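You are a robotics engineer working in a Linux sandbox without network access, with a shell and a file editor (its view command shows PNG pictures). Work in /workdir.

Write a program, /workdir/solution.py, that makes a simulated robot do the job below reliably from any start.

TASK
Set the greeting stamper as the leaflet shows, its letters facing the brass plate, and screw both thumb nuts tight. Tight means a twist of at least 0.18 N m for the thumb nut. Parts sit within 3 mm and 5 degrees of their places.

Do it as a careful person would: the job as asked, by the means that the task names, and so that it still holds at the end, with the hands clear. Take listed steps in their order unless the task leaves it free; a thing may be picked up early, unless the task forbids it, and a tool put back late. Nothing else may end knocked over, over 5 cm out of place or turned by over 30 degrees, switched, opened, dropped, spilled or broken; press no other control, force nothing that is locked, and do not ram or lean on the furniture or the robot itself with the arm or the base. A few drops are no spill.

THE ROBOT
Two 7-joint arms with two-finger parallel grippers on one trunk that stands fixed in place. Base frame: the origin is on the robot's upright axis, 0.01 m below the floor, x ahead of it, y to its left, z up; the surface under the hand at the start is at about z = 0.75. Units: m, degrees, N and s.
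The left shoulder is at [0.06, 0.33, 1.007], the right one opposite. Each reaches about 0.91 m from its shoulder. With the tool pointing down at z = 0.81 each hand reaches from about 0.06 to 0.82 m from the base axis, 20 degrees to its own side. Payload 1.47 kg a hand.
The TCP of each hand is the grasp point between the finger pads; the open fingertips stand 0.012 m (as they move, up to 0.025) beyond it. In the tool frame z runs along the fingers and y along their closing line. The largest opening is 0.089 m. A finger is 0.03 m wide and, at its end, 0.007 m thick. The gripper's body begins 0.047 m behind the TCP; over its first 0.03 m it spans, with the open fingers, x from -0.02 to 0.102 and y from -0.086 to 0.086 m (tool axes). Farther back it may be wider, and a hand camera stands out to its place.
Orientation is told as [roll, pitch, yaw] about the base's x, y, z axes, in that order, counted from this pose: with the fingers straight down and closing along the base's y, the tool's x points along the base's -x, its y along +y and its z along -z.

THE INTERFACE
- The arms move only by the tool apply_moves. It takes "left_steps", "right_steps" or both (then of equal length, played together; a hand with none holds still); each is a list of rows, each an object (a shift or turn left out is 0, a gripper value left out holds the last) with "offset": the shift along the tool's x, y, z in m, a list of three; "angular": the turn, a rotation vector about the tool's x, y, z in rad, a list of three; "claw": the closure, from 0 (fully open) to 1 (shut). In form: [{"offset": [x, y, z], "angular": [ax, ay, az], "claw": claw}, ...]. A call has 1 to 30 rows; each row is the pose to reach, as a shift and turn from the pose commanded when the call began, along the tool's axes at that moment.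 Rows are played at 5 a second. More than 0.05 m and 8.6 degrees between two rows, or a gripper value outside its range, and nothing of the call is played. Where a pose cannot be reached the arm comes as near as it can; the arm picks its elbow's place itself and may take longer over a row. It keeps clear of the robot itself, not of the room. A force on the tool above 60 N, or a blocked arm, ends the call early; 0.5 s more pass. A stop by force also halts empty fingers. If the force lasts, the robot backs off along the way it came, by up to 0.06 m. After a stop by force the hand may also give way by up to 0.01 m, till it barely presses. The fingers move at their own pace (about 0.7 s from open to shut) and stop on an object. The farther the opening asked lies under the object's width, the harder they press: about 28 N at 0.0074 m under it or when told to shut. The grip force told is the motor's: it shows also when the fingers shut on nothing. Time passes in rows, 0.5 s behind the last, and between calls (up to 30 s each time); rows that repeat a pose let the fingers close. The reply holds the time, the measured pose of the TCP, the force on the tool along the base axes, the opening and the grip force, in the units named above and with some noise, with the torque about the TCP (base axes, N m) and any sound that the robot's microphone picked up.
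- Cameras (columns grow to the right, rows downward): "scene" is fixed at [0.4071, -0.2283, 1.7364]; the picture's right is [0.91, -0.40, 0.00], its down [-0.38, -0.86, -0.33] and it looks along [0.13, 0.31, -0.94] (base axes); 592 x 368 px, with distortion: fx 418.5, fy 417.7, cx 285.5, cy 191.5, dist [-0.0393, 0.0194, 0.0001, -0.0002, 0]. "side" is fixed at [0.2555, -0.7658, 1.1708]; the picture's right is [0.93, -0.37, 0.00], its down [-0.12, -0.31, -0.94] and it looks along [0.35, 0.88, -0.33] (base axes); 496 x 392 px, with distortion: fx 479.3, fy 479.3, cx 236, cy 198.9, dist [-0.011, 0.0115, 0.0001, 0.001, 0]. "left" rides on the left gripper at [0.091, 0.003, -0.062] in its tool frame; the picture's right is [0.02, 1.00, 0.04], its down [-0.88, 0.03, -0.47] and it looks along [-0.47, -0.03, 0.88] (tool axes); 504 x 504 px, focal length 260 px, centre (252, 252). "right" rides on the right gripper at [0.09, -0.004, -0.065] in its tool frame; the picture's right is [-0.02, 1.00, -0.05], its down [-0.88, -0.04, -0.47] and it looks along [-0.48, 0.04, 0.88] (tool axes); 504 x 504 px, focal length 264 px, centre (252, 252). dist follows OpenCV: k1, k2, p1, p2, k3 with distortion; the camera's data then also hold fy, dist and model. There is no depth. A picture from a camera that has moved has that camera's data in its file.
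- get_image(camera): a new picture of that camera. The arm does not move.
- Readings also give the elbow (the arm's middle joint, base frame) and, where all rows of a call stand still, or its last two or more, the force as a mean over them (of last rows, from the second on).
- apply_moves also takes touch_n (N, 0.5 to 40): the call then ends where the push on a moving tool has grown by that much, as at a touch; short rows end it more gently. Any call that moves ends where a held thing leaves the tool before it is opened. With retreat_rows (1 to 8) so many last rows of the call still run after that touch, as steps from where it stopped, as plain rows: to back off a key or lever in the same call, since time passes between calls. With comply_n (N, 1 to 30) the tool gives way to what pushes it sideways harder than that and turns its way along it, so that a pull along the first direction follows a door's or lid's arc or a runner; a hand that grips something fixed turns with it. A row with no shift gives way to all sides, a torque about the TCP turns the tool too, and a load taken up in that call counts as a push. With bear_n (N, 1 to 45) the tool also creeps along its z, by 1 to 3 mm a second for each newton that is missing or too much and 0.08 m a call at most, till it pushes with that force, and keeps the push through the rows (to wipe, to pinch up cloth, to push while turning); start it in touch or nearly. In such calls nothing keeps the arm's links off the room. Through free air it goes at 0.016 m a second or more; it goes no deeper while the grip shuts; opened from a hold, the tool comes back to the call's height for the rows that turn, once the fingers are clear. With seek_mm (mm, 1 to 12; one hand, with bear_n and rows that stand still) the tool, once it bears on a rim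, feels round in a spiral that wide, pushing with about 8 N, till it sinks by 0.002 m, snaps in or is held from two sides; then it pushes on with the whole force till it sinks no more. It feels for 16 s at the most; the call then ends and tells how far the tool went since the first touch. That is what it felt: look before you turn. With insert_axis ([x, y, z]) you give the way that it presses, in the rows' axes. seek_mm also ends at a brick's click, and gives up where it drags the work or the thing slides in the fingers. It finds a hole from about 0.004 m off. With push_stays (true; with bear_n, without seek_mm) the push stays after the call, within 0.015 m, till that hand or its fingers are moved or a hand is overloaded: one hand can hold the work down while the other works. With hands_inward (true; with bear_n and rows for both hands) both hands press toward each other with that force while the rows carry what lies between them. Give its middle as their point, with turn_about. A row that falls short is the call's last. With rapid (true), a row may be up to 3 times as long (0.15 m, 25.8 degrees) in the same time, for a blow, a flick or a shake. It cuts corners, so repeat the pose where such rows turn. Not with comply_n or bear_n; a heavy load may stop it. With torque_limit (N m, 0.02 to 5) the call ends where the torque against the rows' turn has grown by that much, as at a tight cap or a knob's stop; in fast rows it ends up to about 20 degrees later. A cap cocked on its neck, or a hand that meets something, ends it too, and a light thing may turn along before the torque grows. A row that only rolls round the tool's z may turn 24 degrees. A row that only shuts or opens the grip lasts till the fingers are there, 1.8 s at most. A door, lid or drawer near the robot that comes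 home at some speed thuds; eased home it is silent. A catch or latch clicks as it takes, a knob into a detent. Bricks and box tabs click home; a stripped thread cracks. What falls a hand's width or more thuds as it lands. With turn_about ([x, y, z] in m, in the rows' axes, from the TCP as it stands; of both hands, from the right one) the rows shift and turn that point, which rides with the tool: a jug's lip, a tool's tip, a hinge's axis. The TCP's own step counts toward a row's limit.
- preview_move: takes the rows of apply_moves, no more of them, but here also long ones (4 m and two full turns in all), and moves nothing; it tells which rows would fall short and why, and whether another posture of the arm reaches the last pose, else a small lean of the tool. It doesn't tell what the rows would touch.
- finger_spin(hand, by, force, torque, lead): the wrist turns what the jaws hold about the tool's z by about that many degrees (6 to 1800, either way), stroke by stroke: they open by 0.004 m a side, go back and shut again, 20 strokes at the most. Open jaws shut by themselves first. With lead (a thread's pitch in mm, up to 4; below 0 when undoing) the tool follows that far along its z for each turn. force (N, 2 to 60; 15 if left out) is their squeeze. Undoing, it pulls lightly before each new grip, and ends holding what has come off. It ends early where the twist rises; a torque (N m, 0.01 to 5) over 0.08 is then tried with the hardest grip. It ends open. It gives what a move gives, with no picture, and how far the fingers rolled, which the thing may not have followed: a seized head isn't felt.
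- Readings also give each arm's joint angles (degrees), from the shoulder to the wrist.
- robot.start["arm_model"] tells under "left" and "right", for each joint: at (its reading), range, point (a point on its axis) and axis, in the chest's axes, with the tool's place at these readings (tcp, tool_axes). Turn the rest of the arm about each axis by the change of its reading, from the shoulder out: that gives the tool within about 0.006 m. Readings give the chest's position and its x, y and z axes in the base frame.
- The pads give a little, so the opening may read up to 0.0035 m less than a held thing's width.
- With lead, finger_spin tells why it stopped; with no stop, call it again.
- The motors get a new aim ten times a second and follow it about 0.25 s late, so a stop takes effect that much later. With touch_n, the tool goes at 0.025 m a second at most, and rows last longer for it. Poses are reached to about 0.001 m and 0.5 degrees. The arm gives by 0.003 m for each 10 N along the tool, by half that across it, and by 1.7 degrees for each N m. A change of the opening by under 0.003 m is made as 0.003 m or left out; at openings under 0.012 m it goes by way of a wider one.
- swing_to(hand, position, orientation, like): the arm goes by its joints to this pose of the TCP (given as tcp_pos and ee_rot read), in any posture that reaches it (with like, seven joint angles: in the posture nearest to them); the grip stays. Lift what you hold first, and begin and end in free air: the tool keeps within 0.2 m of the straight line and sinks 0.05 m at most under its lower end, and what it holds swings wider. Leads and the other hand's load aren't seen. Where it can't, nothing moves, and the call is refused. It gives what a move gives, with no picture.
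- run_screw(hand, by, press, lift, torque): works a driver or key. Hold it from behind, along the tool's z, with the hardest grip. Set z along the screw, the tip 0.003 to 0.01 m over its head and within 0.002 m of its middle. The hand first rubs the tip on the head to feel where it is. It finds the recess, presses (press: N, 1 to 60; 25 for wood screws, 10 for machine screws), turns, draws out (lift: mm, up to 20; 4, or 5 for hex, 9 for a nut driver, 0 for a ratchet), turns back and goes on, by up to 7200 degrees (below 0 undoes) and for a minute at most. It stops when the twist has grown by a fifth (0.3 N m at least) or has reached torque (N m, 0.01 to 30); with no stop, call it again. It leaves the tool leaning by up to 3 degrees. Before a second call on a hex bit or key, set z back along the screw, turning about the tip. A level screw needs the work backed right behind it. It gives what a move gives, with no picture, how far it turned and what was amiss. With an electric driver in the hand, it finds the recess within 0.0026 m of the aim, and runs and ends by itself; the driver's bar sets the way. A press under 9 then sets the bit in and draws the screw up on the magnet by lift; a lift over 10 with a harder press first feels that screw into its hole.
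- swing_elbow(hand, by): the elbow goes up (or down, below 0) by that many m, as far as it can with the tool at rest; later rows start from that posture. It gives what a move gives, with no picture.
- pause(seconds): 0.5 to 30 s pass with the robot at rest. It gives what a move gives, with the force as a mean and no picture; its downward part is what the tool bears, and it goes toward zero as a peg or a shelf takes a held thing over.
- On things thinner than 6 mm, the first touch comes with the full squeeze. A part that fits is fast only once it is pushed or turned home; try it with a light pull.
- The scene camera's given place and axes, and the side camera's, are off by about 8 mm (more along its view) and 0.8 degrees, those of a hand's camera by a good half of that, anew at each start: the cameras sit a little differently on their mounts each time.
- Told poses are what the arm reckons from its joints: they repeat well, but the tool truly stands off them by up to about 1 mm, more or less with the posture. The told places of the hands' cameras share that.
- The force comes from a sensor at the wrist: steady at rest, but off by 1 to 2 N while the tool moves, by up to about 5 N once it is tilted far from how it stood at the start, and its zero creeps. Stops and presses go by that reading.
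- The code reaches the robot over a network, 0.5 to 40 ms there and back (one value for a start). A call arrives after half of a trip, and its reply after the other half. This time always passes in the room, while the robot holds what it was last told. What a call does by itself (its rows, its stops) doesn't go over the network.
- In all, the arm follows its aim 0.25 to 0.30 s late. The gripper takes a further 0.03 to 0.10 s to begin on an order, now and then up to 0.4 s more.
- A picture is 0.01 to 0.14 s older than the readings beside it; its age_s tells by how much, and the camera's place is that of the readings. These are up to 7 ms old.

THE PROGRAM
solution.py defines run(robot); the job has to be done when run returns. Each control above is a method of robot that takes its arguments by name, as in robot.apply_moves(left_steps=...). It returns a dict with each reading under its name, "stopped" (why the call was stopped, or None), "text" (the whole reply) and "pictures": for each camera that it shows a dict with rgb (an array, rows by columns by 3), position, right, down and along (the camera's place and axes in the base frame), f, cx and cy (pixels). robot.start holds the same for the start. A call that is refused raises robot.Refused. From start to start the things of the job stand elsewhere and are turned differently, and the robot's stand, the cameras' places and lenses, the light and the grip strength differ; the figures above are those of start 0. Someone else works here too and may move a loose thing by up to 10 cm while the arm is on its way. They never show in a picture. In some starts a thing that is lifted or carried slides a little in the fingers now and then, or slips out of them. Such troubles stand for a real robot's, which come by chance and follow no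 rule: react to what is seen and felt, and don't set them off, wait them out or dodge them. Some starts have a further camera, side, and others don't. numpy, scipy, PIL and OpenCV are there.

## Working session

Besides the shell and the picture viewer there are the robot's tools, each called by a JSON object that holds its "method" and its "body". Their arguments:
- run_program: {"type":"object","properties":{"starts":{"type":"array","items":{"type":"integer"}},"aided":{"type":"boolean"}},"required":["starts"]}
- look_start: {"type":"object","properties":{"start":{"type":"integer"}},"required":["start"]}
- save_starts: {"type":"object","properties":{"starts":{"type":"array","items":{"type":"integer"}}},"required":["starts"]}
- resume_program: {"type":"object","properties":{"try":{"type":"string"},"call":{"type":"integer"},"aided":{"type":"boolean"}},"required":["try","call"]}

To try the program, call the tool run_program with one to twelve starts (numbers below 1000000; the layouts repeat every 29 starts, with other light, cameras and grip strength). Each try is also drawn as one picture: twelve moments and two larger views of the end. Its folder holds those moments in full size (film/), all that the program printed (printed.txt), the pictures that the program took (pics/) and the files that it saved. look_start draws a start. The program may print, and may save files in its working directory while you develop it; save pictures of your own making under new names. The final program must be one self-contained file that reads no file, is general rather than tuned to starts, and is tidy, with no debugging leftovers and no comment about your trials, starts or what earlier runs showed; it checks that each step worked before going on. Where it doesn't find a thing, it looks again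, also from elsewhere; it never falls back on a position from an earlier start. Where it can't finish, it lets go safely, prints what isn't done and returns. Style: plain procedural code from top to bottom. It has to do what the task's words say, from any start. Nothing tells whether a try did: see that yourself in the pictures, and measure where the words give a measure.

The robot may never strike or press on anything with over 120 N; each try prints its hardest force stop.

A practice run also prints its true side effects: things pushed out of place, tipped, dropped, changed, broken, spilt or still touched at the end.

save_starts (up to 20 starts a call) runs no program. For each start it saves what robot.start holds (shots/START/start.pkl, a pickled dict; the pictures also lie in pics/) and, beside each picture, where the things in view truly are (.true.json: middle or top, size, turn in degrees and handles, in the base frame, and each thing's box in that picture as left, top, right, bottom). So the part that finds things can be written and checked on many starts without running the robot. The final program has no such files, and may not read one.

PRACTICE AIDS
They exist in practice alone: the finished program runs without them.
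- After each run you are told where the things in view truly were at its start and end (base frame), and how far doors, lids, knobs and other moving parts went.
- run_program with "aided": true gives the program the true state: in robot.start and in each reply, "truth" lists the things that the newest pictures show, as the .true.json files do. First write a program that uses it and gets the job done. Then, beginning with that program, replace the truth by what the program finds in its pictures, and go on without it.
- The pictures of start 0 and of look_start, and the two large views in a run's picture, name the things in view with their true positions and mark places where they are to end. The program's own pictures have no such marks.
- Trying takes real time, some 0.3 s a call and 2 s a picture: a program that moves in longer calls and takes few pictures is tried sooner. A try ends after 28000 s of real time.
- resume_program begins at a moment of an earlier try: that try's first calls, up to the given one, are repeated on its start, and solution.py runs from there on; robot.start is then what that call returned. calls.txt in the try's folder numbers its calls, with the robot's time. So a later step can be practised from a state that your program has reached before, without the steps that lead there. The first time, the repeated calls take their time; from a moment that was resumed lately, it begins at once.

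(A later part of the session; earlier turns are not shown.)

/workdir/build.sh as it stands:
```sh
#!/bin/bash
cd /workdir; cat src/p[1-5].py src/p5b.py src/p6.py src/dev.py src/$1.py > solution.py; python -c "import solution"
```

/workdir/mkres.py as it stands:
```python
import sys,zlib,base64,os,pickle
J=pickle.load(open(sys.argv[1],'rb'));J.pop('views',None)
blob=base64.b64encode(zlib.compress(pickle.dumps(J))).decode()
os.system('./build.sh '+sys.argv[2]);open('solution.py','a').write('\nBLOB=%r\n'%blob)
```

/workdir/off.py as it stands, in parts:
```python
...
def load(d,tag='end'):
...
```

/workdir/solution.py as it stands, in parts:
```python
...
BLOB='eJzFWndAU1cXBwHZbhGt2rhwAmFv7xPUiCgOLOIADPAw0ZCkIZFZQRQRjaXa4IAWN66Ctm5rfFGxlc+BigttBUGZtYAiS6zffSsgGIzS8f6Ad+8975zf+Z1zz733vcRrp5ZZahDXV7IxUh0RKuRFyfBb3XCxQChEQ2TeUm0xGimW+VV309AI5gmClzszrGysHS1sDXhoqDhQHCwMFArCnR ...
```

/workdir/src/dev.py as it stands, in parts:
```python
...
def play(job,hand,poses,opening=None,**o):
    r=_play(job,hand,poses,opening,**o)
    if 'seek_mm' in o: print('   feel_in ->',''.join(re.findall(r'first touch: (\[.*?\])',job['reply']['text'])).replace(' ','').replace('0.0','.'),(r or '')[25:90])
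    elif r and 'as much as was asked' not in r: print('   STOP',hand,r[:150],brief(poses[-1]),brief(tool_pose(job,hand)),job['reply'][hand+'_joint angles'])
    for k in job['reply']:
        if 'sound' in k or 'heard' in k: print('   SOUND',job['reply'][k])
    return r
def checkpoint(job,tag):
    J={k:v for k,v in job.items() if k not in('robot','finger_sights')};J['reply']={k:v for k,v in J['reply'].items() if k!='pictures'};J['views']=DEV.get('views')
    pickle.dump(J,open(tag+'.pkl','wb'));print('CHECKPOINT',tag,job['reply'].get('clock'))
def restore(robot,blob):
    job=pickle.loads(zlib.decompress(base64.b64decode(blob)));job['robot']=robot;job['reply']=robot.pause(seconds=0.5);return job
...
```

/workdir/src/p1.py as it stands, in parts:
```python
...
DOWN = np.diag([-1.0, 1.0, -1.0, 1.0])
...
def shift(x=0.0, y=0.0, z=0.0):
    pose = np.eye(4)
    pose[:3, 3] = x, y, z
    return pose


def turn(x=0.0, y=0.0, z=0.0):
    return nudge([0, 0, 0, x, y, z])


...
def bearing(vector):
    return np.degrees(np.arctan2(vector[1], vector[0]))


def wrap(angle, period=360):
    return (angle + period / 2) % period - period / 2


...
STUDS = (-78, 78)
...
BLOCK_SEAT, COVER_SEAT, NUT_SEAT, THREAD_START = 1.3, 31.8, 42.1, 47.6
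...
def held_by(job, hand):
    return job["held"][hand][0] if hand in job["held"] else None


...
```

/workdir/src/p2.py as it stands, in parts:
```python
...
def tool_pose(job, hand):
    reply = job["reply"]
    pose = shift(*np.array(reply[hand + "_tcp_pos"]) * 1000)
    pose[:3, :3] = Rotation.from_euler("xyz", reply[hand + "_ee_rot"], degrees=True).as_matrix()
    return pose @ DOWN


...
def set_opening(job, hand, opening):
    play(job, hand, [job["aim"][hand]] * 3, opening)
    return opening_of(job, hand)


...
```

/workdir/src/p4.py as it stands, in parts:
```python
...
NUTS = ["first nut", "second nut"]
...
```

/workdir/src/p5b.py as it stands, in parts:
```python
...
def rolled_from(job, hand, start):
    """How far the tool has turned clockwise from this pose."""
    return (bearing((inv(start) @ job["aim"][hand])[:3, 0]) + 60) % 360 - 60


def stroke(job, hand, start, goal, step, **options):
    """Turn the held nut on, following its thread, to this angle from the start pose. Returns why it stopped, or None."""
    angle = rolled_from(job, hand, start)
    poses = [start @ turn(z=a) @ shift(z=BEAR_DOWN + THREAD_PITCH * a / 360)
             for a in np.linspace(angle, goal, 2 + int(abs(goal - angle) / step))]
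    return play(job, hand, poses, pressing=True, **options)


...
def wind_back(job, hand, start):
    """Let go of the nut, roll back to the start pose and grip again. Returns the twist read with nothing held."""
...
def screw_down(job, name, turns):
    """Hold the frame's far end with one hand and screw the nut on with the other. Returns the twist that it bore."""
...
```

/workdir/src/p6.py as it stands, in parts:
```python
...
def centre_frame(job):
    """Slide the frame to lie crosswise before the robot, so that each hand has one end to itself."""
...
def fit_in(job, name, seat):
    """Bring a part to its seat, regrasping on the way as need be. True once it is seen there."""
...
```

```bash
cd /workdir && for s in 10 12 15 16 20 26; do echo == $s; grep -A100 "CHECKPOINT nuts" runs/035_start$s/printed.txt | grep -E "spin_nut" | sed 's/~//g' | cut -c1-330; done; ls runs/039_start16; python - <<'E'
import json
d=json.load(open('/workdir/shots/16/pics/000_scene.true.json'))
print(d if isinstance(d,dict) else d[:3])
E
```

```text
== 10
1 0 1 1 0 0 0 -2 -1 0  818  spin_nut left first nut 4.10 -> 0.02  
4 3 4 3 4 3 5 4 3 3 5 4 5 4 4 4 4 4 3 4 3 4 4 4 4 7 12 21 16 20 15 26 22 15 19 16 22 15 16 26 6 18 22 14 20 15 19 25 13 20 17 19 21 18 18 24 16 21 17 19 1052  spin_nut right second nut 7.80 -> 0.24  
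0 1 2 2 2 2 2 2 3 4 7 6 3 3 5 6 6 6 7 11 9 11 10 12 25 9 18 22 12 21 20 16 22 10 11 27 8 16 25 7 19 18 12 22 12 12 25 9 16 21 11 16 20 14 23 14 1206  spin_nut left first nut 3.62 -> 0.27  
19 22 10 20 17 19 23 14 16 16 16 15 25 10 22 18 18 24 13 21 16 15 21 24 10 21 19 15 20 13 20 13 15 1314  spin_nut right second nut 3.00 -> 0.24  
== 12
1 2 1  970  spin_nut left first nut 4.74 -> 0.02  
0 -1 -1 -1 -1 -1 -1 -1 -2 0 -2 -1 -1 0 0 -1 -1 -1 -1 -3 -1 -1 -1 -3 -2 -1 -1 -2 -1 0 0 -1 -1 -1 -1 -1 -1 -2 -2 -1 0 -1 0 -1 -1 -1 -1 2 9 15 13 17 7 15 17 18 18 8 19 25 15 18 15 17 17 12 21 17 15 19 12 23 9 14 21 7 19 20 9 23 1252  spin_nut right second nut 8.78 -> 0.26  
3 4 4 3 3 4 4 2 3 4 4 5 5 5 5 6 6 7 7 9 7 8 8 7 12 12 14 12 17 18 23 24 23 21 28 1366  spin_nut left first nut 3.42 -> 0.28  
11 27 1421  spin_nut right second nut 3.00 -> 0.28  
== 15
1 2 2 2 1 2 2 -2 0 -1 1057  spin_nut left first nut 3.80 -> 0.02  
2 3 3 1 3 1 3 3 2 2 2 3 1 3 3 2 2 1 2 0 2 2 2 2 3 7 10 21 19 23 16 21 14 20 21 17 22 19 24 16 19 25 17 22 18 18 27 13 23 30 1275  spin_nut right second nut 7.65 -> 0.30  
5 5 6 6 6 6 6 9 8 9 8 8 9 10 9 8 9 9 12 15 27 22 24 25 16 21 28 1384  spin_nut left first nut 4.07 -> 0.28  
30 1437  spin_nut right second nut 3.00 -> 0.29  
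== 16
2 2 2 1 2 2 1 2 2 1  815  spin_nut right first nut 4.10 -> 0.02  
3 4 3 4 1 2 3 2 1 3 2 4 3 1 2 4 3 4 4 2 4 3 3 4 3 1 3 3 6 7 13 19 12 12 19 9 16 21 13 21 13 12 10 14 21 14 16 12 12 30 8 17 20 16 21 12 6 14 9 18 19 14 16 11 17 26 6 19 20 12 1077  spin_nut left second nut 7.78 -> 0.28  
3 5 3 6 5 7 8 8 5 6 7 7 7 8 9 16 18 26 11 21 21 12 23 11 9 24 6 17 25 10 22 17 13 22 5 9 22 7 1203  spin_nut right first nut 4.05 -> 0.26  
27 12 21 21 16 23 16 15 19 13 22 27 11 22 22 15 22 18 21 11 15 1291  spin_nut left second nut 3.00 -> 0.25  
== 20
1 0 1 0 0 0 0 -1 -2 0  908  spin_nut right first nut 3.96 -> 0.02  
0 0 1 0 0 0 -2 -2 0 -1 0 0 -1 -4 0 0 -2 -1 -2 -1 0 -1 -1 -3 -1 -1 -2 0 -3 -3 -2 -2 -3 -3 -1 -1 -3 0 -1 -1 -1 0 0 1 0 -1 0 0 0 0 0 -1 -3 0 -1 0 1 0 -1 6 13 18 13 19 24 19 15 17 22 9 21 18 18 28 1148  spin_nut left second nut 6.79 -> 0.29  
2 1 4 2 2 3 7 3 5 6 3 4 6 11 15 15 20 20 28 1232  spin_nut right first nut 3.83 -> 0.29  
23 16 14 29 1293  spin_nut left second nut 3.00 -> 0.30  
== 26
2 1 1 1 1 1 0 -1 1 1  996  spin_nut right first nut 3.43 -> 0.03  
3 1 1 0 1 1 0 1 0 1 0 3 2 2 -1 1 1 1 0 1 1 1 2 1 3 0 2 1 -2 0 -2 3 0 2 2 1 0 1 -2 0 0 1 3 1 2 7 11 17 27 23 25 23 24 27 18 24 21 21 20 24 28 22 25 24 19 31 1233  spin_nut left second nut 7.18 -> 0.31  
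5 5 8 7 8 6 6 7 13 13 10 11 17 23 17 28 1322  spin_nut right first nut 3.92 -> 0.29  
20 25 37 1381  spin_nut left second nut 3.00 -> 0.38  
calls.txt
film
film.png
pics
printed.txt
solution.py
{'time_s': 0.0, 'things': [{'name': 'stamper frame', 'centre': [0.59, 0.154, 0.763], 'size': [0.191, 0.047, 0.051], 'yaw': 112.0, 'tilt': 0, 'foot_top_z': [0.738, 0.788], 'box': [234, 144, 306, 190]}, {'name': 'red type block', 'centre': [0.682, 0.414, 0.753], 'size': [0.022, 0.028, 0.031], 'yaw': -14.0, 'tilt': 0, 'foot_top_z': [0.738, 0.769], 'box': [148, 133, 164, 145]}, {'name': 'orange type block', 'centre': [0.457, 0.053, 0.743], 'size': [0.022, 0.028, 0.031], 'yaw': 13.0, 'tilt': 90, 'foot_top_z': [0.732, 0.754], 'box': [306, 214, 320, 231]}, {'name': 'green type block', 'centre': [0.518, 0.138, 0.753], 'size': [0.022, 0.028, 0.031], 'yaw': 155.0, 'tilt': 0, 'foot_top_z': [0.738, 0.769], 'box': [266, 191, 281, 205]}, {'name': 'purple type block', 'centre': [0.528, -0.186, 0.753], 'size': [0.022, 0.028, 0.031], 'yaw': 11.0, 'tilt': 0, 'foot_top_z': [0.738, 0.769], 'box': [404, 177, 420, 190]}, {'name': 'blue type block', 'centre': [0.572, 0.421, 0.753], 'size': [0.022, 0.028, 0.031], 'yaw': -41.0, 'tilt': 0, 'foot_top_z': [0.738, 0.769], 'box': [144, 176, 161, 191]}, {'name': 'stamper cover', 'centre': [0.684, 0.212, 0.766], 'size': [0.191, 0.03, 0.057], 'yaw': 93.0, 'tilt': 0, 'foot_top_z': [0.738, 0.795], 'box': [201, 122, 280, 145]}, {'name': 'thumb nut', 'centre': [0.755, -0.017, 0.744], 'size': [0.026, 0.026, 0.013], 'yaw': 52.0, 'tilt': 0, 'foot_top_z': [0.738, 0.751], 'box': [326, 94, 337, 106]}, {'name': 'thumb nut', 'centre': [0.628, -0.126, 0.744], 'size': [0.026, 0.026, 0.013], 'yaw': -10.0, 'tilt': 0, 'foot_top_z': [0.738, 0.751], 'box': [375, 140, 387, 152]}, {'name':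 'stamper parts board', 'centre': [0.645, 0.158, 0.735], 'size': [0.775, 0.288, 0.006], 'yaw': -90.0, 'tilt': 0, 'foot_top_z': [0.732, 0.738], 'box': [105, 83, 427, 209]}]}
```

```bash
cd /workdir
cat > src/x8.py <<'E'
def nut_truth(job,hand):
    T=job['robot'].get_image(camera=hand).get('truth',[]);p=tool_pose(job,hand)[:3,3]/1000
    N=[t for t in T if t['name']=='thumb nut' and abs(t['centre'][1]-p[1])<.02]
    C=[t for t in T if t['name']=='stamper cover'];F=[t for t in T if t['name']=='stamper frame']
    zz=lambda t:tuple(round(1000*z)%100 for z in (t['foot_top_z'][0],t['centre'][2],t['foot_top_z'][1]))
    return N[0]['yaw'],zz(N[0]),(zz(C[0]),C[0]['tilt']) if C else None,zz(F[0]) if F else None
POS={}
def spin_nut(job,hand,name,amounts):
    start=job['aim'][hand]
    y,z,c,f=nut_truth(job,hand);POS.setdefault(name,0);print('# begin',hand,z,c,f,job['scale'])
    for amount,step in amounts:
        a0=0 if amount>0 else -amount
        set_opening(job,hand,40)
        play(job,hand,[start@turn(z=a) for a in np.linspace(rolled_from(job,hand,start),a0,9)])
        job['reply']=job['robot'].pause(seconds=1);idle=job['reply'][hand+'_moment'][2]
        set_opening(job,hand,14);s='# %s %d:'%(hand,amount);p0=POS[name]
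        for a in np.arange(1,abs(amount)//step+1)*step*np.sign(amount):
            stroke(job,hand,start,a0+a,5.5);y1,z1,c1,f=nut_truth(job,hand);POS[name]+=wrap(y-y1);y=y1
            s+=' %.0f(%.0f)'%(100*(job['reply'][hand+'_moment'][2]-idle),POS[name])
            if z1!=z: s+='Z%d,%d,%d'%z1
            if c1!=c: s+='C'+str(c1).replace(' ','')
            z,c=z1,c1
        print(s);d=shift(z=-(POS[name]-p0)/360);start=d@start;job['fitted'][name]=d@job['fitted'][name]
    return 0
def run(robot):
    job=restore(robot,BLOB)
    screw_down(job,NUTS[0],[(-150,30)]*10)
    screw_down(job,NUTS[1],[(150,15)]*3)
    screw_down(job,NUTS[0],[(150,30)]*11)
    screw_down(job,NUTS[1],[(150,15)]*1)
E
python mkres.py runs/035_start16/end.pkl x8; ls runs/035_start16; head -3 runs/039_start16/calls.txt
```

```text
blue.pkl
calls.txt
cover.pkl
end.pkl
film
film.png
first.pkl
green.pkl
nuts.pkl
orange.pkl
pics
printed.txt
purple.pkl
red.pkl
second.pkl
solution.py
1 0.0 s get_image
2 0.1 s get_image
3 2.8 s apply_moves
```

{"method": "resume_program", "body": {"try": "035_start16", "call": 769, "aided": true}}

```text
start 16: the program ran to its end; ended at 1952 s after 502 calls; force stops 0; side effects: none; picture: runs/040_start16/film.png
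truly, at the start (base frame, m): stamper frame middle [0.59, 0.154, 0.763], turned 112.0 degrees; red type block middle [0.682, 0.414, 0.753], turned -14.0 degrees; orange type block middle [0.457, 0.053, 0.743], turned 13.0 degrees; green type block middle [0.518, 0.138, 0.753], turned 155.0 degrees; purple type block middle [0.528, -0.186, 0.753], turned 11.0 degrees; blue type block middle [0.572, 0.421, 0.753], turned -41.0 degrees; stamper cover middle [0.684, 0.212, 0.766], turned 93.0 degrees; thumb nut middle [0.755, -0.017, 0.744], turned 52.0 degrees; thumb nut middle [0.628, -0.126, 0.744], turned -10.0 degrees; stamper parts board middle [0.645, 0.158, 0.735], turned -90.0 degrees
truly, at the end (base frame, m): stamper frame middle [0.599, -0.001, 0.763], turned 91.0 degrees; red type block middle [0.6, -0.05, 0.755], turned 91.0 degrees; orange type block middle [0.599, -0.026, 0.755], turned 91.0 degrees; green type block middle [0.599, -0.001, 0.755], turned 91.0 degrees; purple type block middle [0.599, 0.023, 0.755], turned 91.0 degrees; blue type block middle [0.598, 0.048, 0.755], turned 91.0 degrees; stamper cover middle [0.599, -0.001, 0.799], turned 91.0 degrees; thumb nut middle [0.598, 0.078, 0.787], turned -173.0 degrees; thumb nut middle [0.6, -0.08, 0.789], turned -41.0 degrees; stamper parts board middle [0.645, 0.159, 0.735], turned -90.0 degrees; stamper leaflet middle [0.91, 0.125, 0.865], turned -89.0 degrees; painted t-shirt middle [0.597, 0.729, 0.764], its own corners (two of the hem, then the upper outer ends) [[0.677, 0.734, 0.734], [0.604, 0.725, 0.733], [0.548, 0.827, 0.733], [0.653, 0.652, 0.733]], the middle of its top edge [0.514, 0.751, 0.737], 20% lying open
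1(102) 17(104) 7(104) 13(105) 17(106) 6(107) 21(108) 17(109) 11(110) 16(110)
1650 screw_down second nut ((150 15) (150 15) (150 15)) -> 0  
1660   fit_part (view5) frame -> (<599.9 -0.0 738.5 ^0.0,0.0 y91.1> 0.88)  
1665   creep left <598.1 93.2 770.0 v-45.0,-0.9 y91.1> -> 0.47  <597.9 93.3 770.4 v-45.0,-0.8 y91.0>[-1.0, -0.1, 0.3]
1666  pick left frame -> True  (frame <43.6 -0.2 88.7 v-0.0,-45.0 y0.0>) w46.8
1672   fit_part (view6) first nut -> (<600.2 -80.4 785.1 ^0.0,-0.0 y91.1> 0.85)  
1677   creep right <600.2 -80.4 815.0 v0.0,-0.0 y-145.1> -> 0.83  <600.6 -81.1 814.8 v0.1,-0.0 y-145.0>[1.4, 0.3, 0.7]
1678  pick right first nut -> True  (first nut <0.1 0.1 29.6 v-0.0,0.0 y123.8>) w25.9
# begin right (85, 91, 98) ((69, 0, 32), 2) (38, 63, 88) 1.0141706187720207
# right 150: 8(-1470)Z84,91,98 15(-1440)C((69,0,31),2) 4(-1410) 8(-1381)Z84,91,97 8(-1351)
# right 150: 3(-1321) 12(-1291)C((69,0,31),1) 5(-1276) 10(-1247)Z84,90,97 12(-1218)
# right 150: 12(-1203) 13(-1174) 10(-1144) 9(-1125) 14(-1103)Z83,90,97C((69,0,30),1)
# right 150: 13(-1087) 17(-1058) 15(-1029) 16(-1000)Z83,90,96 17(-970)
# right 150: 15(-954) 18(-926) 12(-924) 17(-911) 7(-893)
# right 150: 9(-887) 15(-881)Z83,89,96 12(-877)Z83,90,96 14(-871) 8(-869)Z83,89,96
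# right 150: 12(-865) 12(-862) 17(-854) 9(-852) 7(-848)
# right 150: 11(-845) 13(-839) 10(-838) 5(-835) 14(-833)
# right 150: 14(-830) 13(-829) 10(-826) 16(-823) 10(-821)
# right 150: 15(-819) 15(-817) 5(-815) 9(-814) 8(-812)
# right 150: 8(-810) 8(-809) 10(-806) 6(-776)C((69,99,29),1) 6(-746)Z82,89,96C((70,99,29),1)
1882 screw_down first nut ((150 30) (150 30) (150 30) (150 30) (150 30) (150 30) (150 30)) -> 0  
1892   fit_part (view7) frame -> (<598.4 -1.0 738.5 ^-0.0,-0.0 y90.9> 0.82)  
1897   creep right <599.8 -94.3 770.0 v45.0,0.7 y-89.1> -> 0.44  <599.7 -94.7 770.1 v44.8,0.7 y-89.3>[2.1, 1.1, 0.1]
1899  pick right frame -> True  (frame <44.2 -0.1 88.5 v0.0,-45.0 y180.0>) w46.8
1907   fit_part (view8) second nut -> (<597.9 78.2 780.5 ^-0.0,0.0 y90.9> 0.89)  
1913   creep left <597.9 78.2 810.4 v-0.0,0.0 y-65.1> -> 1.66  <596.4 78.8 810.1 v0.1,-0.0 y-65.1>[-1.2, -0.2, 0.7]
1915  pick left second nut -> True  (second nut <-1.1 -0.1 30.1 v-0.0,0.0 y-156.0>) w26.3
# begin left (80, 87, 93) ((70, 99, 29), 1) (38, 63, 88) 1.0141706187720207
# left 150: 15(110)C((69,99,29),1) 21(110) 11(110) 22(110)C((70,99,29),1) 19(110) 10(110) 19(111) 16(111)C((69,99,29),1) 8(111)C((70,99,29),1) 20(111)
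1952 screw_down second nut ((150 15)) -> 0
```

```bash
cd /workdir && grep '^#' runs/040_start16/printed.txt | head -16 | cut -c1-300
```

```text
# begin right (80, 87, 94) ((70, 99, 27), 0) (38, 63, 88) 1.0141706187720207
# right -150: -6(-30) -7(-60) -5(-90)Z81,87,94 -7(-120) -4(-150)C((70,99,28),0)
# right -150: -2(-180) -3(-210)Z81,88,94 -3(-240) 1(-270) -4(-300)
# right -150: -3(-329) -4(-360)Z81,88,95 -3(-389) -4(-420)Z82,88,95 -3(-449)C((70,99,28),1)
# right -150: -1(-479)C((70,99,29),1) -1(-509) -1(-539) -1(-569)Z82,89,95 -1(-599)
# right -150: -1(-629) -2(-659) -1(-689) -2(-719)Z82,89,96 -1(-749)
# right -150: -2(-779) -1(-809)Z83,89,96C((70,0,29),1) -1(-839)C((70,0,30),1) -1(-869)C((69,0,30),1) -2(-899)C((70,0,30),1)
# right -150: -2(-929)Z83,90,96C((69,0,30),1) -2(-959) -2(-989) -2(-1019) -1(-1049)Z83,90,97
# right -150: -1(-1079) -2(-1109) -1(-1139)Z84,90,97 -2(-1169) -2(-1199)
# right -150: -1(-1229) -1(-1259) -1(-1289)Z84,91,97C((69,0,31),1) -1(-1319)C((69,0,30),1) -1(-1349)
# right -150: 1(-1379)C((69,0,31),1) 0(-1409)Z84,91,98 2(-1439) 1(-1469) 0(-1499)Z85,91,98
# begin left (80, 87, 93) ((69, 0, 31), 1) (38, 63, 88) 1.0141706187720207
# left 150: 0(16) 0(30)C((69,0,32),2) 5(46)Z80,86,93 5(60) 7(67) 12(77) 9(81) 10(83) 9(85) 13(88)
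# left 150: 18(90) 4(91) 18(93) 17(94) 13(96) 16(97) 12(98) 13(100) 12(100) 10(101)
# left 150: 11(102) 17(104) 7(104) 13(105) 17(106) 6(107) 21(108) 17(109) 11(110) 16(110)
# begin right (85, 91, 98) ((69, 0, 32), 2) (38, 63, 88) 1.0141706187720207
```

```bash
cd /workdir
grep -n -E " 47[3-6]\.[0-9] s" runs/035_start16/calls.txt
cat > src/x9.py <<'E'
def nut_truth(job,hand):
    T=job['robot'].get_image(camera=hand).get('truth',[]);p=tool_pose(job,hand)[:3,3]/1000
    N=[t for t in T if t['name']=='thumb nut' and norm(t['centre'][:2]-p[:2])<.02]
    zz=lambda t:tuple(round(1000*z)%100 for z in (t['foot_top_z'][0],t['centre'][2],t['foot_top_z'][1]))
    return N[0]['yaw'],zz(N[0]),N[0]['tilt']
POS={};YAW={}
def note(job,hand,name):
    y,z,t=nut_truth(job,hand);POS[name]=POS.get(name,0)+wrap(YAW.get(name,y)-y);YAW[name]=y
    return ' %.0f(%.0f:%d,%d,%d%s)'%(100*job['reply'][hand+'_moment'][2],POS[name],*z,' t%d'%t if t else '')
_st=start_thread
def start_thread(job,hand):
    name=held_by(job,hand);s='# start '+hand+note(job,hand,name)+' yaw %.0f'%YAW[name]+str(job['reply'][hand+'_force'])
    _st(job,hand);print(s+note(job,hand,name))
def spin_nut(job,hand,name,turns):
    start=job['aim'][hand];s='# '+hand+note(job,hand,name)
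    for k in range(22):
        wind_back(job,hand,start);p0=POS[name]
        stroke(job,hand,start,140,10);s+=note(job,hand,name)
        d=shift(z=-(POS[name]-p0)/360);start=d@start;job['fitted'][name]=d@job['fitted'][name]
        if POS[name]-p0<20: break
    print(s,'yaw',YAW[name]);return 0
def run(robot):
    job=restore(robot,BLOB)
    nuts = sorted(NUTS, key=lambda name: job["parts"].get(name, DOWN)[1, 3] * job["parts"]["frame"][1, 0])
    for name, x in zip(nuts, STUDS):
        fit_in(job, name, shift(x * job["scale"], 0, THREAD_START * job["scale"]))
    centre_frame(job)
    for name in NUTS: screw_down(job,name,0)
    checkpoint(job,'end')
E
python mkres.py runs/035_start16/cover.pkl x9
```

```text
265:265 473.8 s apply_moves
266:266 474.8 s pause
267:267 474.8 s get_image
```

{"method": "resume_program", "body": {"try": "035_start16", "call": 267, "aided": true}}

```text
start 16: the program ran to its end; ended at 1010 s after 299 calls; force stops 0; side effects: none; picture: runs/041_start16/film.png
truly, at the start (base frame, m): stamper frame middle [0.59, 0.154, 0.763], turned 112.0 degrees; red type block middle [0.682, 0.414, 0.753], turned -14.0 degrees; orange type block middle [0.457, 0.053, 0.743], turned 13.0 degrees; green type block middle [0.518, 0.138, 0.753], turned 155.0 degrees; purple type block middle [0.528, -0.186, 0.753], turned 11.0 degrees; blue type block middle [0.572, 0.421, 0.753], turned -41.0 degrees; stamper cover middle [0.684, 0.212, 0.766], turned 93.0 degrees; thumb nut middle [0.755, -0.017, 0.744], turned 52.0 degrees; thumb nut middle [0.628, -0.126, 0.744], turned -10.0 degrees; stamper parts board middle [0.645, 0.158, 0.735], turned -90.0 degrees
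truly, at the end (base frame, m): stamper frame middle [0.601, 0.0, 0.763], turned 90.0 degrees; red type block middle [0.601, -0.049, 0.755], turned 90.0 degrees; orange type block middle [0.601, -0.025, 0.755], turned 90.0 degrees; green type block middle [0.6, 0.0, 0.755], turned 90.0 degrees; purple type block middle [0.601, 0.024, 0.755], turned 90.0 degrees; blue type block middle [0.601, 0.049, 0.755], turned 90.0 degrees; stamper cover middle [0.684, 0.212, 0.766], turned 93.0 degrees; thumb nut middle [0.601, 0.079, 0.787], turned 52.0 degrees; thumb nut middle [0.6, -0.08, 0.787], turned -80.0 degrees; stamper parts board middle [0.645, 0.158, 0.735], turned -90.0 degrees; stamper leaflet middle [0.91, 0.125, 0.865], turned -89.0 degrees; painted t-shirt middle [0.597, 0.729, 0.764], its own corners (two of the hem, then the upper outer ends) [[0.677, 0.734, 0.734], [0.604, 0.725, 0.733], [0.548, 0.827, 0.733], [0.653, 0.652, 0.733]], the middle of its top edge [0.514, 0.751, 0.737], 20% lying open
107[0.0, 0.6, 0.1] 4(150:85,92,98)
 625   fit_part (view11) frame -> (<590.3 156.1 738.4 ^-0.0,-0.0 y111.3> 0.92)  
 625   fit_part (view11) second nut -> (<561.6 229.6 785.9 ^0.1,0.1 y51.3> 0.87)  
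 625  is_seated second nut <79.1 0.0 48.3 ^-0.0,0.0 y0.0> -> True  
 625 fit_in second nut -> True [13s] 
 631   fit_part (view12) frame -> (<590.5 156.1 738.3 ^0.0,0.0 y111.3> 0.95)  
 636   creep left <590.5 156.1 765.2 v0.0,0.0 y111.3> -> 0.58  <590.3 156.3 764.7 v0.1,-0.1 y111.5>[-0.1, 0.0, 0.1]
 637  pick left frame -> True  (frame <0.2 0.0 26.5 v-0.0,0.0 y0.0>) w46.8
 666   fit_part (view13) frame -> (<599.5 -0.0 738.1 ^-0.0,-0.0 y89.8> 0.94)  
 666  confirm_frame  -> True  
 666 slide_frame <600.0 0.0 738.4 ^-0.0,0.0 y90.0> -> True  
 676   fit_part (view14) frame -> (<600.8 0.2 738.1 ^-0.0,0.0 y90.0> 0.95)  
 681   creep left <600.8 93.5 769.6 v-45.0,-0.0 y90.0> -> 0.34  <600.7 93.5 769.9 v-45.0,-0.1 y90.1>[-0.3, 0.4, -0.1]
 682  pick left frame -> True  (frame <43.4 0.2 88.4 v-0.0,-45.0 y0.0>) w46.8
 688   fit_part (view15) first nut -> (<599.7 -79.5 785.8 ^0.0,-0.0 y90.0> 0.84)  
 693   creep right <599.7 -79.5 815.7 v0.0,-0.0 y-145.1> -> 1.08  <600.7 -79.5 816.0 v-0.1,0.2 y-145.2>[0.4, 0.5, -0.1]
 694  pick right first nut -> True  (first nut <-0.3 -0.1 30.3 v-0.0,0.0 y124.9>) w26.3
# right 0(170:85,92,99) 2(310:85,92,98) 2(450:85,91,98) 2(590:84,91,98) 0(730:84,91,97) 1(871:84,90,97) 2(1011:83,90,96) 1(1150:83,89,96) 0(1291:82,89,96) 1(1430:82,89,95) 0(1570:82,88,95) 0(1709:81,88,94) 1(1849:81,87,94) 5(1989:80,87,94) 9(2001:80,87,94) yaw -80.0
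 838 screw_down first nut 0 -> 0  
 847   fit_part (view16) frame -> (<599.6 0.6 738.5 ^0.0,-0.0 y89.8> 0.88)  
 852   creep right <599.3 -92.7 770.0 v45.0,-0.1 y-90.2> -> 0.52  <599.6 -92.7 770.4 v45.1,-0.2 y-90.1>[1.3, 0.9, -0.2]
 854  pick right frame -> True  (frame <43.3 -0.0 88.5 v0.0,-45.0 y180.0>) w46.8
 862   fit_part (view17) second nut -> (<600.6 79.1 786.0 ^-0.0,0.0 y89.8> 0.87)  
 867   creep left <600.6 79.1 815.9 v-0.0,0.0 y-64.9> -> 0.46  <600.9 78.8 815.9 v-0.1,0.0 y-64.9>[-0.3, 0.2, -0.1]
 869  pick left second nut -> True  (second nut <0.5 0.1 29.8 v-0.0,0.0 y-154.7>) w25.9
# left 3(172:85,92,98) 3(312:85,91,98) 3(452:84,91,98) 2(591:84,91,97) 4(732:84,90,97) 2(873:83,90,96) 3(1012:83,89,96) 3(1152:82,89,96) 3(1293:82,89,95) 2(1433:82,88,95) 4(1574:81,88,94) 3(1713:81,87,94) 3(1854:80,87,94) 9(1994:80,87,93) 8(2002:80,87,93) yaw 51.0
1010 screw_down second nut 0 -> 0  
CHECKPOINT end 1009.8
```

```bash
cd /workdir && grep '^#' runs/041_start16/printed.txt | cut -c1-700
```

```text
# start right 0(0:86,93,99) yaw 121[0.6, -0.3, 1.9] -1(150:85,92,99)
# start left 4(0:86,92,99) yaw -107[0.0, 0.6, 0.1] 4(150:85,92,98)
# right 0(170:85,92,99) 2(310:85,92,98) 2(450:85,91,98) 2(590:84,91,98) 0(730:84,91,97) 1(871:84,90,97) 2(1011:83,90,96) 1(1150:83,89,96) 0(1291:82,89,96) 1(1430:82,89,95) 0(1570:82,88,95) 0(1709:81,88,94) 1(1849:81,87,94) 5(1989:80,87,94) 9(2001:80,87,94) yaw -80.0
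# left 3(172:85,92,98) 3(312:85,91,98) 3(452:84,91,98) 2(591:84,91,97) 4(732:84,90,97) 2(873:83,90,96) 3(1012:83,89,96) 3(1152:82,89,96) 3(1293:82,89,95) 2(1433:82,88,95) 4(1574:81,88,94) 3(1713:81,87,94) 3(1854:80,87,94) 9(1994:80,87,93) 8(2002:80,87,93) yaw 51.0
```

```bash
cd /workdir
sed -n '/CHECKPOINT first/,/CHECKPOINT nuts/p' runs/035_start16/printed.txt | grep -v "fit_part (view[0-9]*) frame" | cut -c1-170; echo; sed -n '/CHECKPOINT first/,/CHECKPOINT nuts/p' runs/035_start12/printed.txt | grep -E "creep|insert|is_seated|nut ->|feel|STOP" | cut -c1-170; grep -h calibrate_on_frame runs/035_start*/printed.txt | awk '{print $NF}' | tr '\n' ' '
```

```text
CHECKPOINT first 508.2
 508  is_seated first nut <-79.1 0.0 48.3 ^-0.0,0.0 y0.0> -> False  
 508  choose_grip first nut -> (right <0.0 0.0 28.9 v-0.0,0.0 y90.0> 26.37) [5s] 
 526   fit_part (view64) first nut -> (<626.8 -126.1 737.7 ^0.0,0.0 y0.0> 0.92)  
 531   creep right <626.8 -126.1 766.6 v0.0,0.0 y90.0> -> 1.09  <627.5 -125.5 767.2 v0.2,-0.3 y90.2>[0.5, 0.1, 0.1]
 533  pick right first nut -> True  (first nut <0.7 0.2 29.2 v-0.0,0.0 y90.0>) w25.9
 540    fit_part (view65) first nut -> (<619.8 81.2 809.3 ^-0.0,-0.0 y131.4> 0.91)  
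 540    fit_part (view65) first nut -> (<619.6 81.0 808.8 ^-0.0,-0.0 y131.4> 0.87)  
 540   check_hold  -> True  <0.9 0.1 29.3 v-0.0,0.0 y90.0> w25.9
 543    fit_part (view66) first nut -> (<618.4 80.9 793.7 ^0.0,-0.1 y131.4> 0.91)  
 543    fit_part (view66) first nut -> (<618.2 80.7 793.5 ^0.0,-0.1 y131.4> 0.88)  
 543   check_hold  -> True  <0.9 0.1 29.3 v-0.0,0.1 y90.0> w25.9
 547   creep right <617.8 80.6 814.0 v-0.0,0.1 y-138.4> -> 1.51  <618.0 80.6 815.5 v-0.1,0.1 y-138.5>[0.8, 0.3, 2.2]
 547  insert right -> True  
 561   fit_part (view67) first nut -> (<618.6 80.0 785.7 ^-0.0,-0.1 y-19.5> 0.89)  
 561  is_seated first nut <-79.1 0.0 48.3 ^-0.0,0.0 y0.0> -> True  
 561 fit_in first nut -> True [5s] 
CHECKPOINT second 561.1
 561  is_seated second nut <79.1 0.0 48.3 ^-0.0,0.0 y0.0> -> False  
 561  choose_grip second nut -> (right <2.0 1.2 31.1 v10.0,-17.3 y-150.0> 26.37) [3s] 
 568   fit_part (view68) second nut -> (<754.1 -17.4 737.4 ^0.0,0.0 y-0.0> 0.86)  
 573   creep right <756.1 -16.2 768.4 v10.0,-17.3 y-150.0> -> 0.69  <756.3 -16.4 767.8 v9.8,-17.1 y-150.0>[0.2, 0.9, -0.1]
 574  pick right second nut -> True  (second nut <-12.6 0.2 27.7 v-0.0,-20.0 y-150.0>) w26.3
 575  insert right -> False  
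 582   creep right <534.1 118.8 776.9 v5.2,-19.3 y-165.0> -> 0.93  <533.8 118.7 776.0 v5.3,-19.3 y-165.0>[0.0, 0.9, -0.5]
 586   creep right <534.1 118.8 765.9 v5.2,-19.3 y-165.0> -> 2.12  <534.6 119.2 767.9 v5.3,-19.4 y-165.0>[0.3, 0.9, 0.2]
 592  set_aside right -> None  
 603    fit_part (view69) second nut -> (<533.3 119.2 738.4 ^-0.0,0.0 y-15.0> 0.92)  
 610    fit_part (view69 view70) second nut -> (<533.4 119.3 738.2 ^0.0,0.0 y-15.0> 0.93)  
 610   examine second nut <531.3 118.3 737.6 ^0.1,-0.1 y-15.0> -> True  <533.4 119.3 738.2 ^0.0,0.0 y-15.0>
 610  locate second nut -> True  
 610  is_seated second nut <79.1 0.0 48.3 ^-0.0,0.0 y0.0> -> False  
 610  choose_grip second nut -> (left <0.0 0.0 28.9 v-0.0,0.0 y-120.0> 26.37) [7s] 
 621   fit_part (view71) second nut -> (<533.5 119.5 738.2 ^0.0,0.0 y-15.0> 0.92)  
 626   creep left <533.5 119.5 767.1 v0.0,0.0 y-135.0> -> 0.75  <534.2 119.6 767.4 v0.1,-0.2 y-134.9>[-0.1, 0.1, -0.1]
 628  pick left second nut -> True  (second nut <-0.7 -0.1 28.9 v-0.0,0.0 y-120.0>) w25.9
 636    fit_part (view72) second nut -> (<563.3 228.2 808.5 ^0.0,0.2 y70.6> 0.94)  
 636    fit_part (view72) second nut -> (<563.3 228.1 808.4 ^0.0,0.2 y70.6> 0.94)  
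 636   check_hold  -> True  <-0.7 -0.1 28.9 v0.0,0.0 y-120.0> w25.9
 639    fit_part (view73) second nut -> (<563.3 229.2 795.1 ^0.1,0.2 y70.6> 0.93)  
 639    fit_part (view73) second nut -> (<563.4 229.2 795.1 ^0.1,0.2 y70.6> 0.93)  
 639   check_hold  -> True  <-0.7 -0.0 28.9 v0.0,0.0 y-120.0> w25.9
 643   creep left <563.4 229.2 814.1 v-0.0,-0.0 y-49.5> -> 1.08  <563.1 229.6 815.1 v0.0,0.1 y-49.4>[-1.0, 0.3, 2.2]
 643  insert left -> True  
 656   fit_part (view74) second nut -> (<563.1 229.8 785.9 ^0.0,-0.0 y-79.3> 0.89)  
 656  is_seated second nut <79.1 0.0 48.3 ^-0.0,0.0 y0.0> -> True  
 656 fit_in second nut -> True [10s] 
CHECKPOINT nuts 655.5

 700  is_seated first nut <79.6 0.0 48.6 ^-0.0,0.0 y0.0> -> False  
 700  choose_grip first nut -> (right <0.0 0.0 28.9 v-0.0,0.0 y180.0> 26.54) [5s] 
 709   fit_part (view76) first nut -> (<656.1 -158.7 749.0 ^0.0,0.0 y0.0> 0.71)  
 714   creep right <656.1 -158.7 778.0 v0.0,0.0 y-180.0> -> 0.22  <655.9 -158.7 777.8 v-0.0,0.0 y179.8>[-0.6, -0.1, -0.2]
 716  pick right first nut -> True  (first nut <0.2 0.1 29.1 v-0.0,0.0 y180.0>) w26.9
 717  insert right -> False  
 726   creep right <591.2 132.8 787.1 v-0.0,0.0 y-45.0> -> 0.41  <591.0 132.9 786.7 v-0.1,-0.1 y-45.1>[-1.1, 0.1, -0.7]
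 728   creep right <591.2 132.8 776.1 v-0.0,0.0 y-45.0> -> 2.14  <591.0 133.0 778.2 v-0.1,-0.1 y-45.1>[-1.3, -0.6, 2.7]
 745    fit_part (view77) first nut -> (<590.5 133.1 749.8 ^-0.0,0.0 y134.9> 0.93)  
 750    fit_part (view77 view78) first nut -> (<590.8 133.3 749.3 ^0.0,0.0 y134.9> 0.85)  
 750  locate first nut -> True  
 750  is_seated first nut <79.6 0.0 48.6 ^-0.0,0.0 y0.0> -> False  
 750  choose_grip first nut -> (left <0.0 0.0 28.9 v-0.0,0.0 y30.0> 26.54) [7s] 
 760   fit_part (view79) first nut -> (<590.7 133.4 749.4 ^0.0,0.0 y134.9> 0.78)  
 765   creep left <590.7 133.4 778.3 v0.0,0.0 y164.9> -> 0.75  <591.4 133.1 778.3 v-0.1,-0.1 y164.9>[-0.3, -0.1, 0.5]
 766  pick left first nut -> True  (first nut <-1.0 -0.1 29.1 v-0.0,0.0 y30.0>) w26.4
 774    fit_part (view80) first nut -> (<690.8 145.8 820.7 ^-0.1,0.0 y-88.9> 0.95)  
 774    fit_part (view80) first nut -> (<691.0 145.4 820.2 ^-0.1,0.0 y-88.9> 0.92)  
 777    fit_part (view81) first nut -> (<691.6 145.9 805.0 ^-0.1,0.0 y-88.9> 0.93)  
 777    fit_part (view81) first nut -> (<691.7 145.9 804.9 ^-0.1,0.0 y-88.9> 0.92)  
 781   creep left <691.2 146.7 825.7 v0.0,-0.0 y-58.9> -> 2.25  <691.2 146.7 827.9 v-0.1,0.0 y-58.9>[-1.7, 0.8, 3.3]
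 781  insert left -> True  
 792   fit_part (view82) first nut -> (<691.7 145.7 798.8 ^-0.0,-0.1 y120.8> 0.83)  
 792  is_seated first nut <79.6 0.0 48.6 ^-0.0,0.0 y0.0> -> True  
 792 fit_in first nut -> True [13s] 
0.9642 0.9608 1.0230 1.0207 0.9515 0.9519 1.0157 1.0142 0.9343 0.9344 0.9467 0.9479 
```

```bash
cd /workdir && cat > src/x9.py <<'E'
POS={};YAW={};DATA={}
def note(job,hand,name):
    T=job['robot'].get_image(camera=hand).get('truth',[]);p=tool_pose(job,hand)[:3,3]/1000
    t=[t for t in T if t['name']=='thumb nut' and norm(t['centre'][:2]-p[:2])<.02][0]
    F=[t for t in T if t['name']=='stamper frame']
    y=t['yaw']-(F[0]['yaw'] if F else bearing(job['parts']['frame'][:3,0]))
    z=np.round(1000*np.array([t['foot_top_z'][0],t['centre'][2],t['foot_top_z'][1]]))
    POS[name]=POS.get(name,0)+wrap(YAW.get(name,y)-y);YAW[name]=y
    c=z-np.array([0,6.5,13])*job['scale']-job['board_top']
    DATA.setdefault(name,[]).append((POS[name],c.max()-.5,c.min()+.5))
    return ' %.0f:%.1f%s'%(POS[name],(c.max()+c.min())/2,'t%d'%t['tilt'] if t['tilt'] else '')
def vernier(name):
    D=np.array(DATA[name][-9:]);lo,hi=(D[:,1]+D[:,0]/360).max(),(D[:,2]+D[:,0]/360).min()
    return ' => stop after %.0f at z %.2f..%.2f'%(POS[name],lo-POS[name]/360,hi-POS[name]/360)
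_st=start_thread
def start_thread(job,hand):
    name=held_by(job,hand);s='# start '+hand+note(job,hand,name)+str(job['reply'][hand+'_force'])
    _st(job,hand);print(s+note(job,hand,name))
def spin_nut(job,hand,name,turns):
    start=job['aim'][hand];s='# '+hand+note(job,hand,name)
    for k in range(22):
        wind_back(job,hand,start);p0=POS[name]
        stroke(job,hand,start,140,10);s+=note(job,hand,name)
        d=shift(z=-(POS[name]-p0)/360);start=d@start;job['fitted'][name]=d@job['fitted'][name]
        if POS[name]-p0<100: break
    print(s,vernier(name),'nominal %.2f'%(NUT_SEAT*job['scale']));return 0
def run(robot):
    job=restore(robot,BLOB)
    nuts = sorted(NUTS, key=lambda name: job["parts"].get(name, DOWN)[1, 3] * job["parts"]["frame"][1, 0])
    for name, x in zip(nuts, STUDS):
        fit_in(job, name, shift(x * job["scale"], 0, THREAD_START * job["scale"]))
    centre_frame(job)
    for name in NUTS: screw_down(job,name,0)
    checkpoint(job,'end');print(' '*1500)
E
cat > cn.py <<'E'
import sys,re
d='runs/'+sys.argv[1]
t=[l.split()[2] for l in open(d+'/printed.txt') if 'CHECKPOINT '+sys.argv[2] in l][0]
print([l.strip() for l in open(d+'/calls.txt') if abs(float(l.split()[1])-float(t))<0.25])
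E
for s in 10 12 15 20 26; do python cn.py 035_start$s cover; done; python mkres.py runs/035_start12/cover.pkl x9
```

```text
['274 521.8 s pause', '275 521.8 s get_image']
['326 623.6 s pause', '327 623.6 s get_image']
['367 695.4 s pause', '368 695.4 s get_image']
['285 540.3 s pause', '286 540.3 s get_image']
['319 609.0 s pause', '320 609.0 s get_image']
```

{"method": "resume_program", "body": {"try": "035_start12", "call": 327, "aided": true}}

```text
start 12: the program ran to its end; ended at 1189 s after 322 calls; force stops 0; side effects: none; picture: runs/042_start12/film.png
truly, at the start (base frame, m): stamper frame middle [0.664, 0.066, 0.774], turned 71.0 degrees; red type block middle [0.544, -0.186, 0.764], turned 32.0 degrees; purple type block middle [0.506, 0.216, 0.757], turned -109.0 degrees; green type block middle [0.768, 0.205, 0.764], turned -92.0 degrees; blue type block middle [0.51, 0.045, 0.757], turned -76.0 degrees; orange type block middle [0.568, -0.256, 0.764], turned 90.0 degrees; stamper cover middle [0.765, -0.042, 0.777], turned -41.0 degrees; thumb nut middle [0.656, -0.159, 0.755], turned 89.0 degrees; thumb nut middle [0.647, -0.259, 0.755], turned -166.0 degrees; stamper parts board middle [0.692, -0.005, 0.746], turned -90.0 degrees
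truly, at the end (base frame, m): stamper frame middle [0.6, 0.0, 0.774], turned 90.0 degrees; red type block middle [0.599, -0.049, 0.766], turned 90.0 degrees; purple type block middle [0.6, -0.025, 0.766], turned 90.0 degrees; green type block middle [0.6, 0.0, 0.766], turned 90.0 degrees; blue type block middle [0.6, 0.025, 0.766], turned 90.0 degrees; orange type block middle [0.6, 0.049, 0.766], turned 90.0 degrees; stamper cover middle [0.766, -0.042, 0.777], turned -41.0 degrees; thumb nut middle [0.6, 0.08, 0.798], turned -180.0 degrees; thumb nut middle [0.6, -0.08, 0.798], turned 9.0 degrees; stamper parts board middle [0.693, -0.005, 0.746], turned -90.0 degrees; stamper leaflet middle [0.96, -0.003, 0.875], turned -90.0 degrees
42.7 1972:42.4 2113:42.0 2253:41.7 2380:41.4 2380:41.4  => stop after 2380 at z 41.22..41.31 nominal 42.97
 994 screw_down first nut 0 -> 0  
1003   fit_part (view16) frame -> (<599.7 1.7 749.3 ^0.0,0.0 y90.0> 0.91)  
1008   creep left <599.6 95.5 780.8 v-45.0,-0.0 y90.0> -> 0.45  <599.6 95.8 780.5 v-44.9,0.4 y89.9>[-0.2, 0.1, -0.3]
1010  pick left frame -> True  (frame <44.7 0.2 88.4 v-0.0,-45.0 y0.0>) w47.3
1015   fit_part (view17) second nut -> (<599.6 -80.2 798.3 ^0.0,-0.0 y90.0> 0.76)  
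1020   creep right <599.6 -80.2 828.2 v0.0,-0.0 y-144.9> -> 0.51  <599.5 -79.7 828.4 v-0.0,0.2 y-144.7>[-0.5, -0.3, -0.9]
1022  pick right second nut -> True  (second nut <-0.0 0.1 29.9 v-0.0,0.0 y125.0>) w26.9
# right 150:48.0 290:47.4 429:47.0 569:46.7 709:46.4 849:46.0 990:45.4 1130:45.0 1270:44.7 1410:44.4 1550:44.0 1690:43.4 1831:43.4 1970:42.7 2111:42.4 2251:42.0 2380:41.7 2380:41.7  => stop after 2380 at z 41.70..41.57 nominal 42.97
1189 screw_down second nut 0 -> 0  
CHECKPOINT end 1188.6
```

```bash
cd /workdir && grep -E -B2 '^# start' runs/042_start12/printed.txt | cut -c1-200; grep -E '^# (left|right)' runs/042_start12/printed.txt | cut -c1-700
```

```text
 654   creep right <638.6 -6.3 826.2 v-0.0,-0.0 y-139.0> -> 2.26  <639.0 -5.5 828.3 v0.1,-0.2 y-139.0>[-2.3, -0.8, 2.9]
 654  insert right -> True  
# start right 0:48.4[-2.3, -0.8, 2.9] 150:48.0
--
 751   creep left <691.5 145.7 825.6 v0.0,-0.0 y-54.1> -> 2.16  <691.6 146.0 827.7 v-0.1,-0.1 y-54.0>[-1.5, 0.6, 3.6]
 751  insert left -> True  
# start left 0:48.0[-1.5, 0.6, 3.6] 150:47.7
# left 151:47.7 291:47.0 431:46.7 571:46.4 712:46.0 852:45.7 992:45.0 1132:44.7 1272:44.4 1412:44.0 1552:43.7 1692:43.0 1832:42.7 1972:42.4 2113:42.0 2253:41.7 2380:41.4 2380:41.4  => stop after 2380 at z 41.22..41.31 nominal 42.97
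# right 150:48.0 290:47.4 429:47.0 569:46.7 709:46.4 849:46.0 990:45.4 1130:45.0 1270:44.7 1410:44.4 1550:44.0 1690:43.4 1831:43.4 1970:42.7 2111:42.4 2251:42.0 2380:41.7 2380:41.7  => stop after 2380 at z 41.70..41.57 nominal 42.97
```

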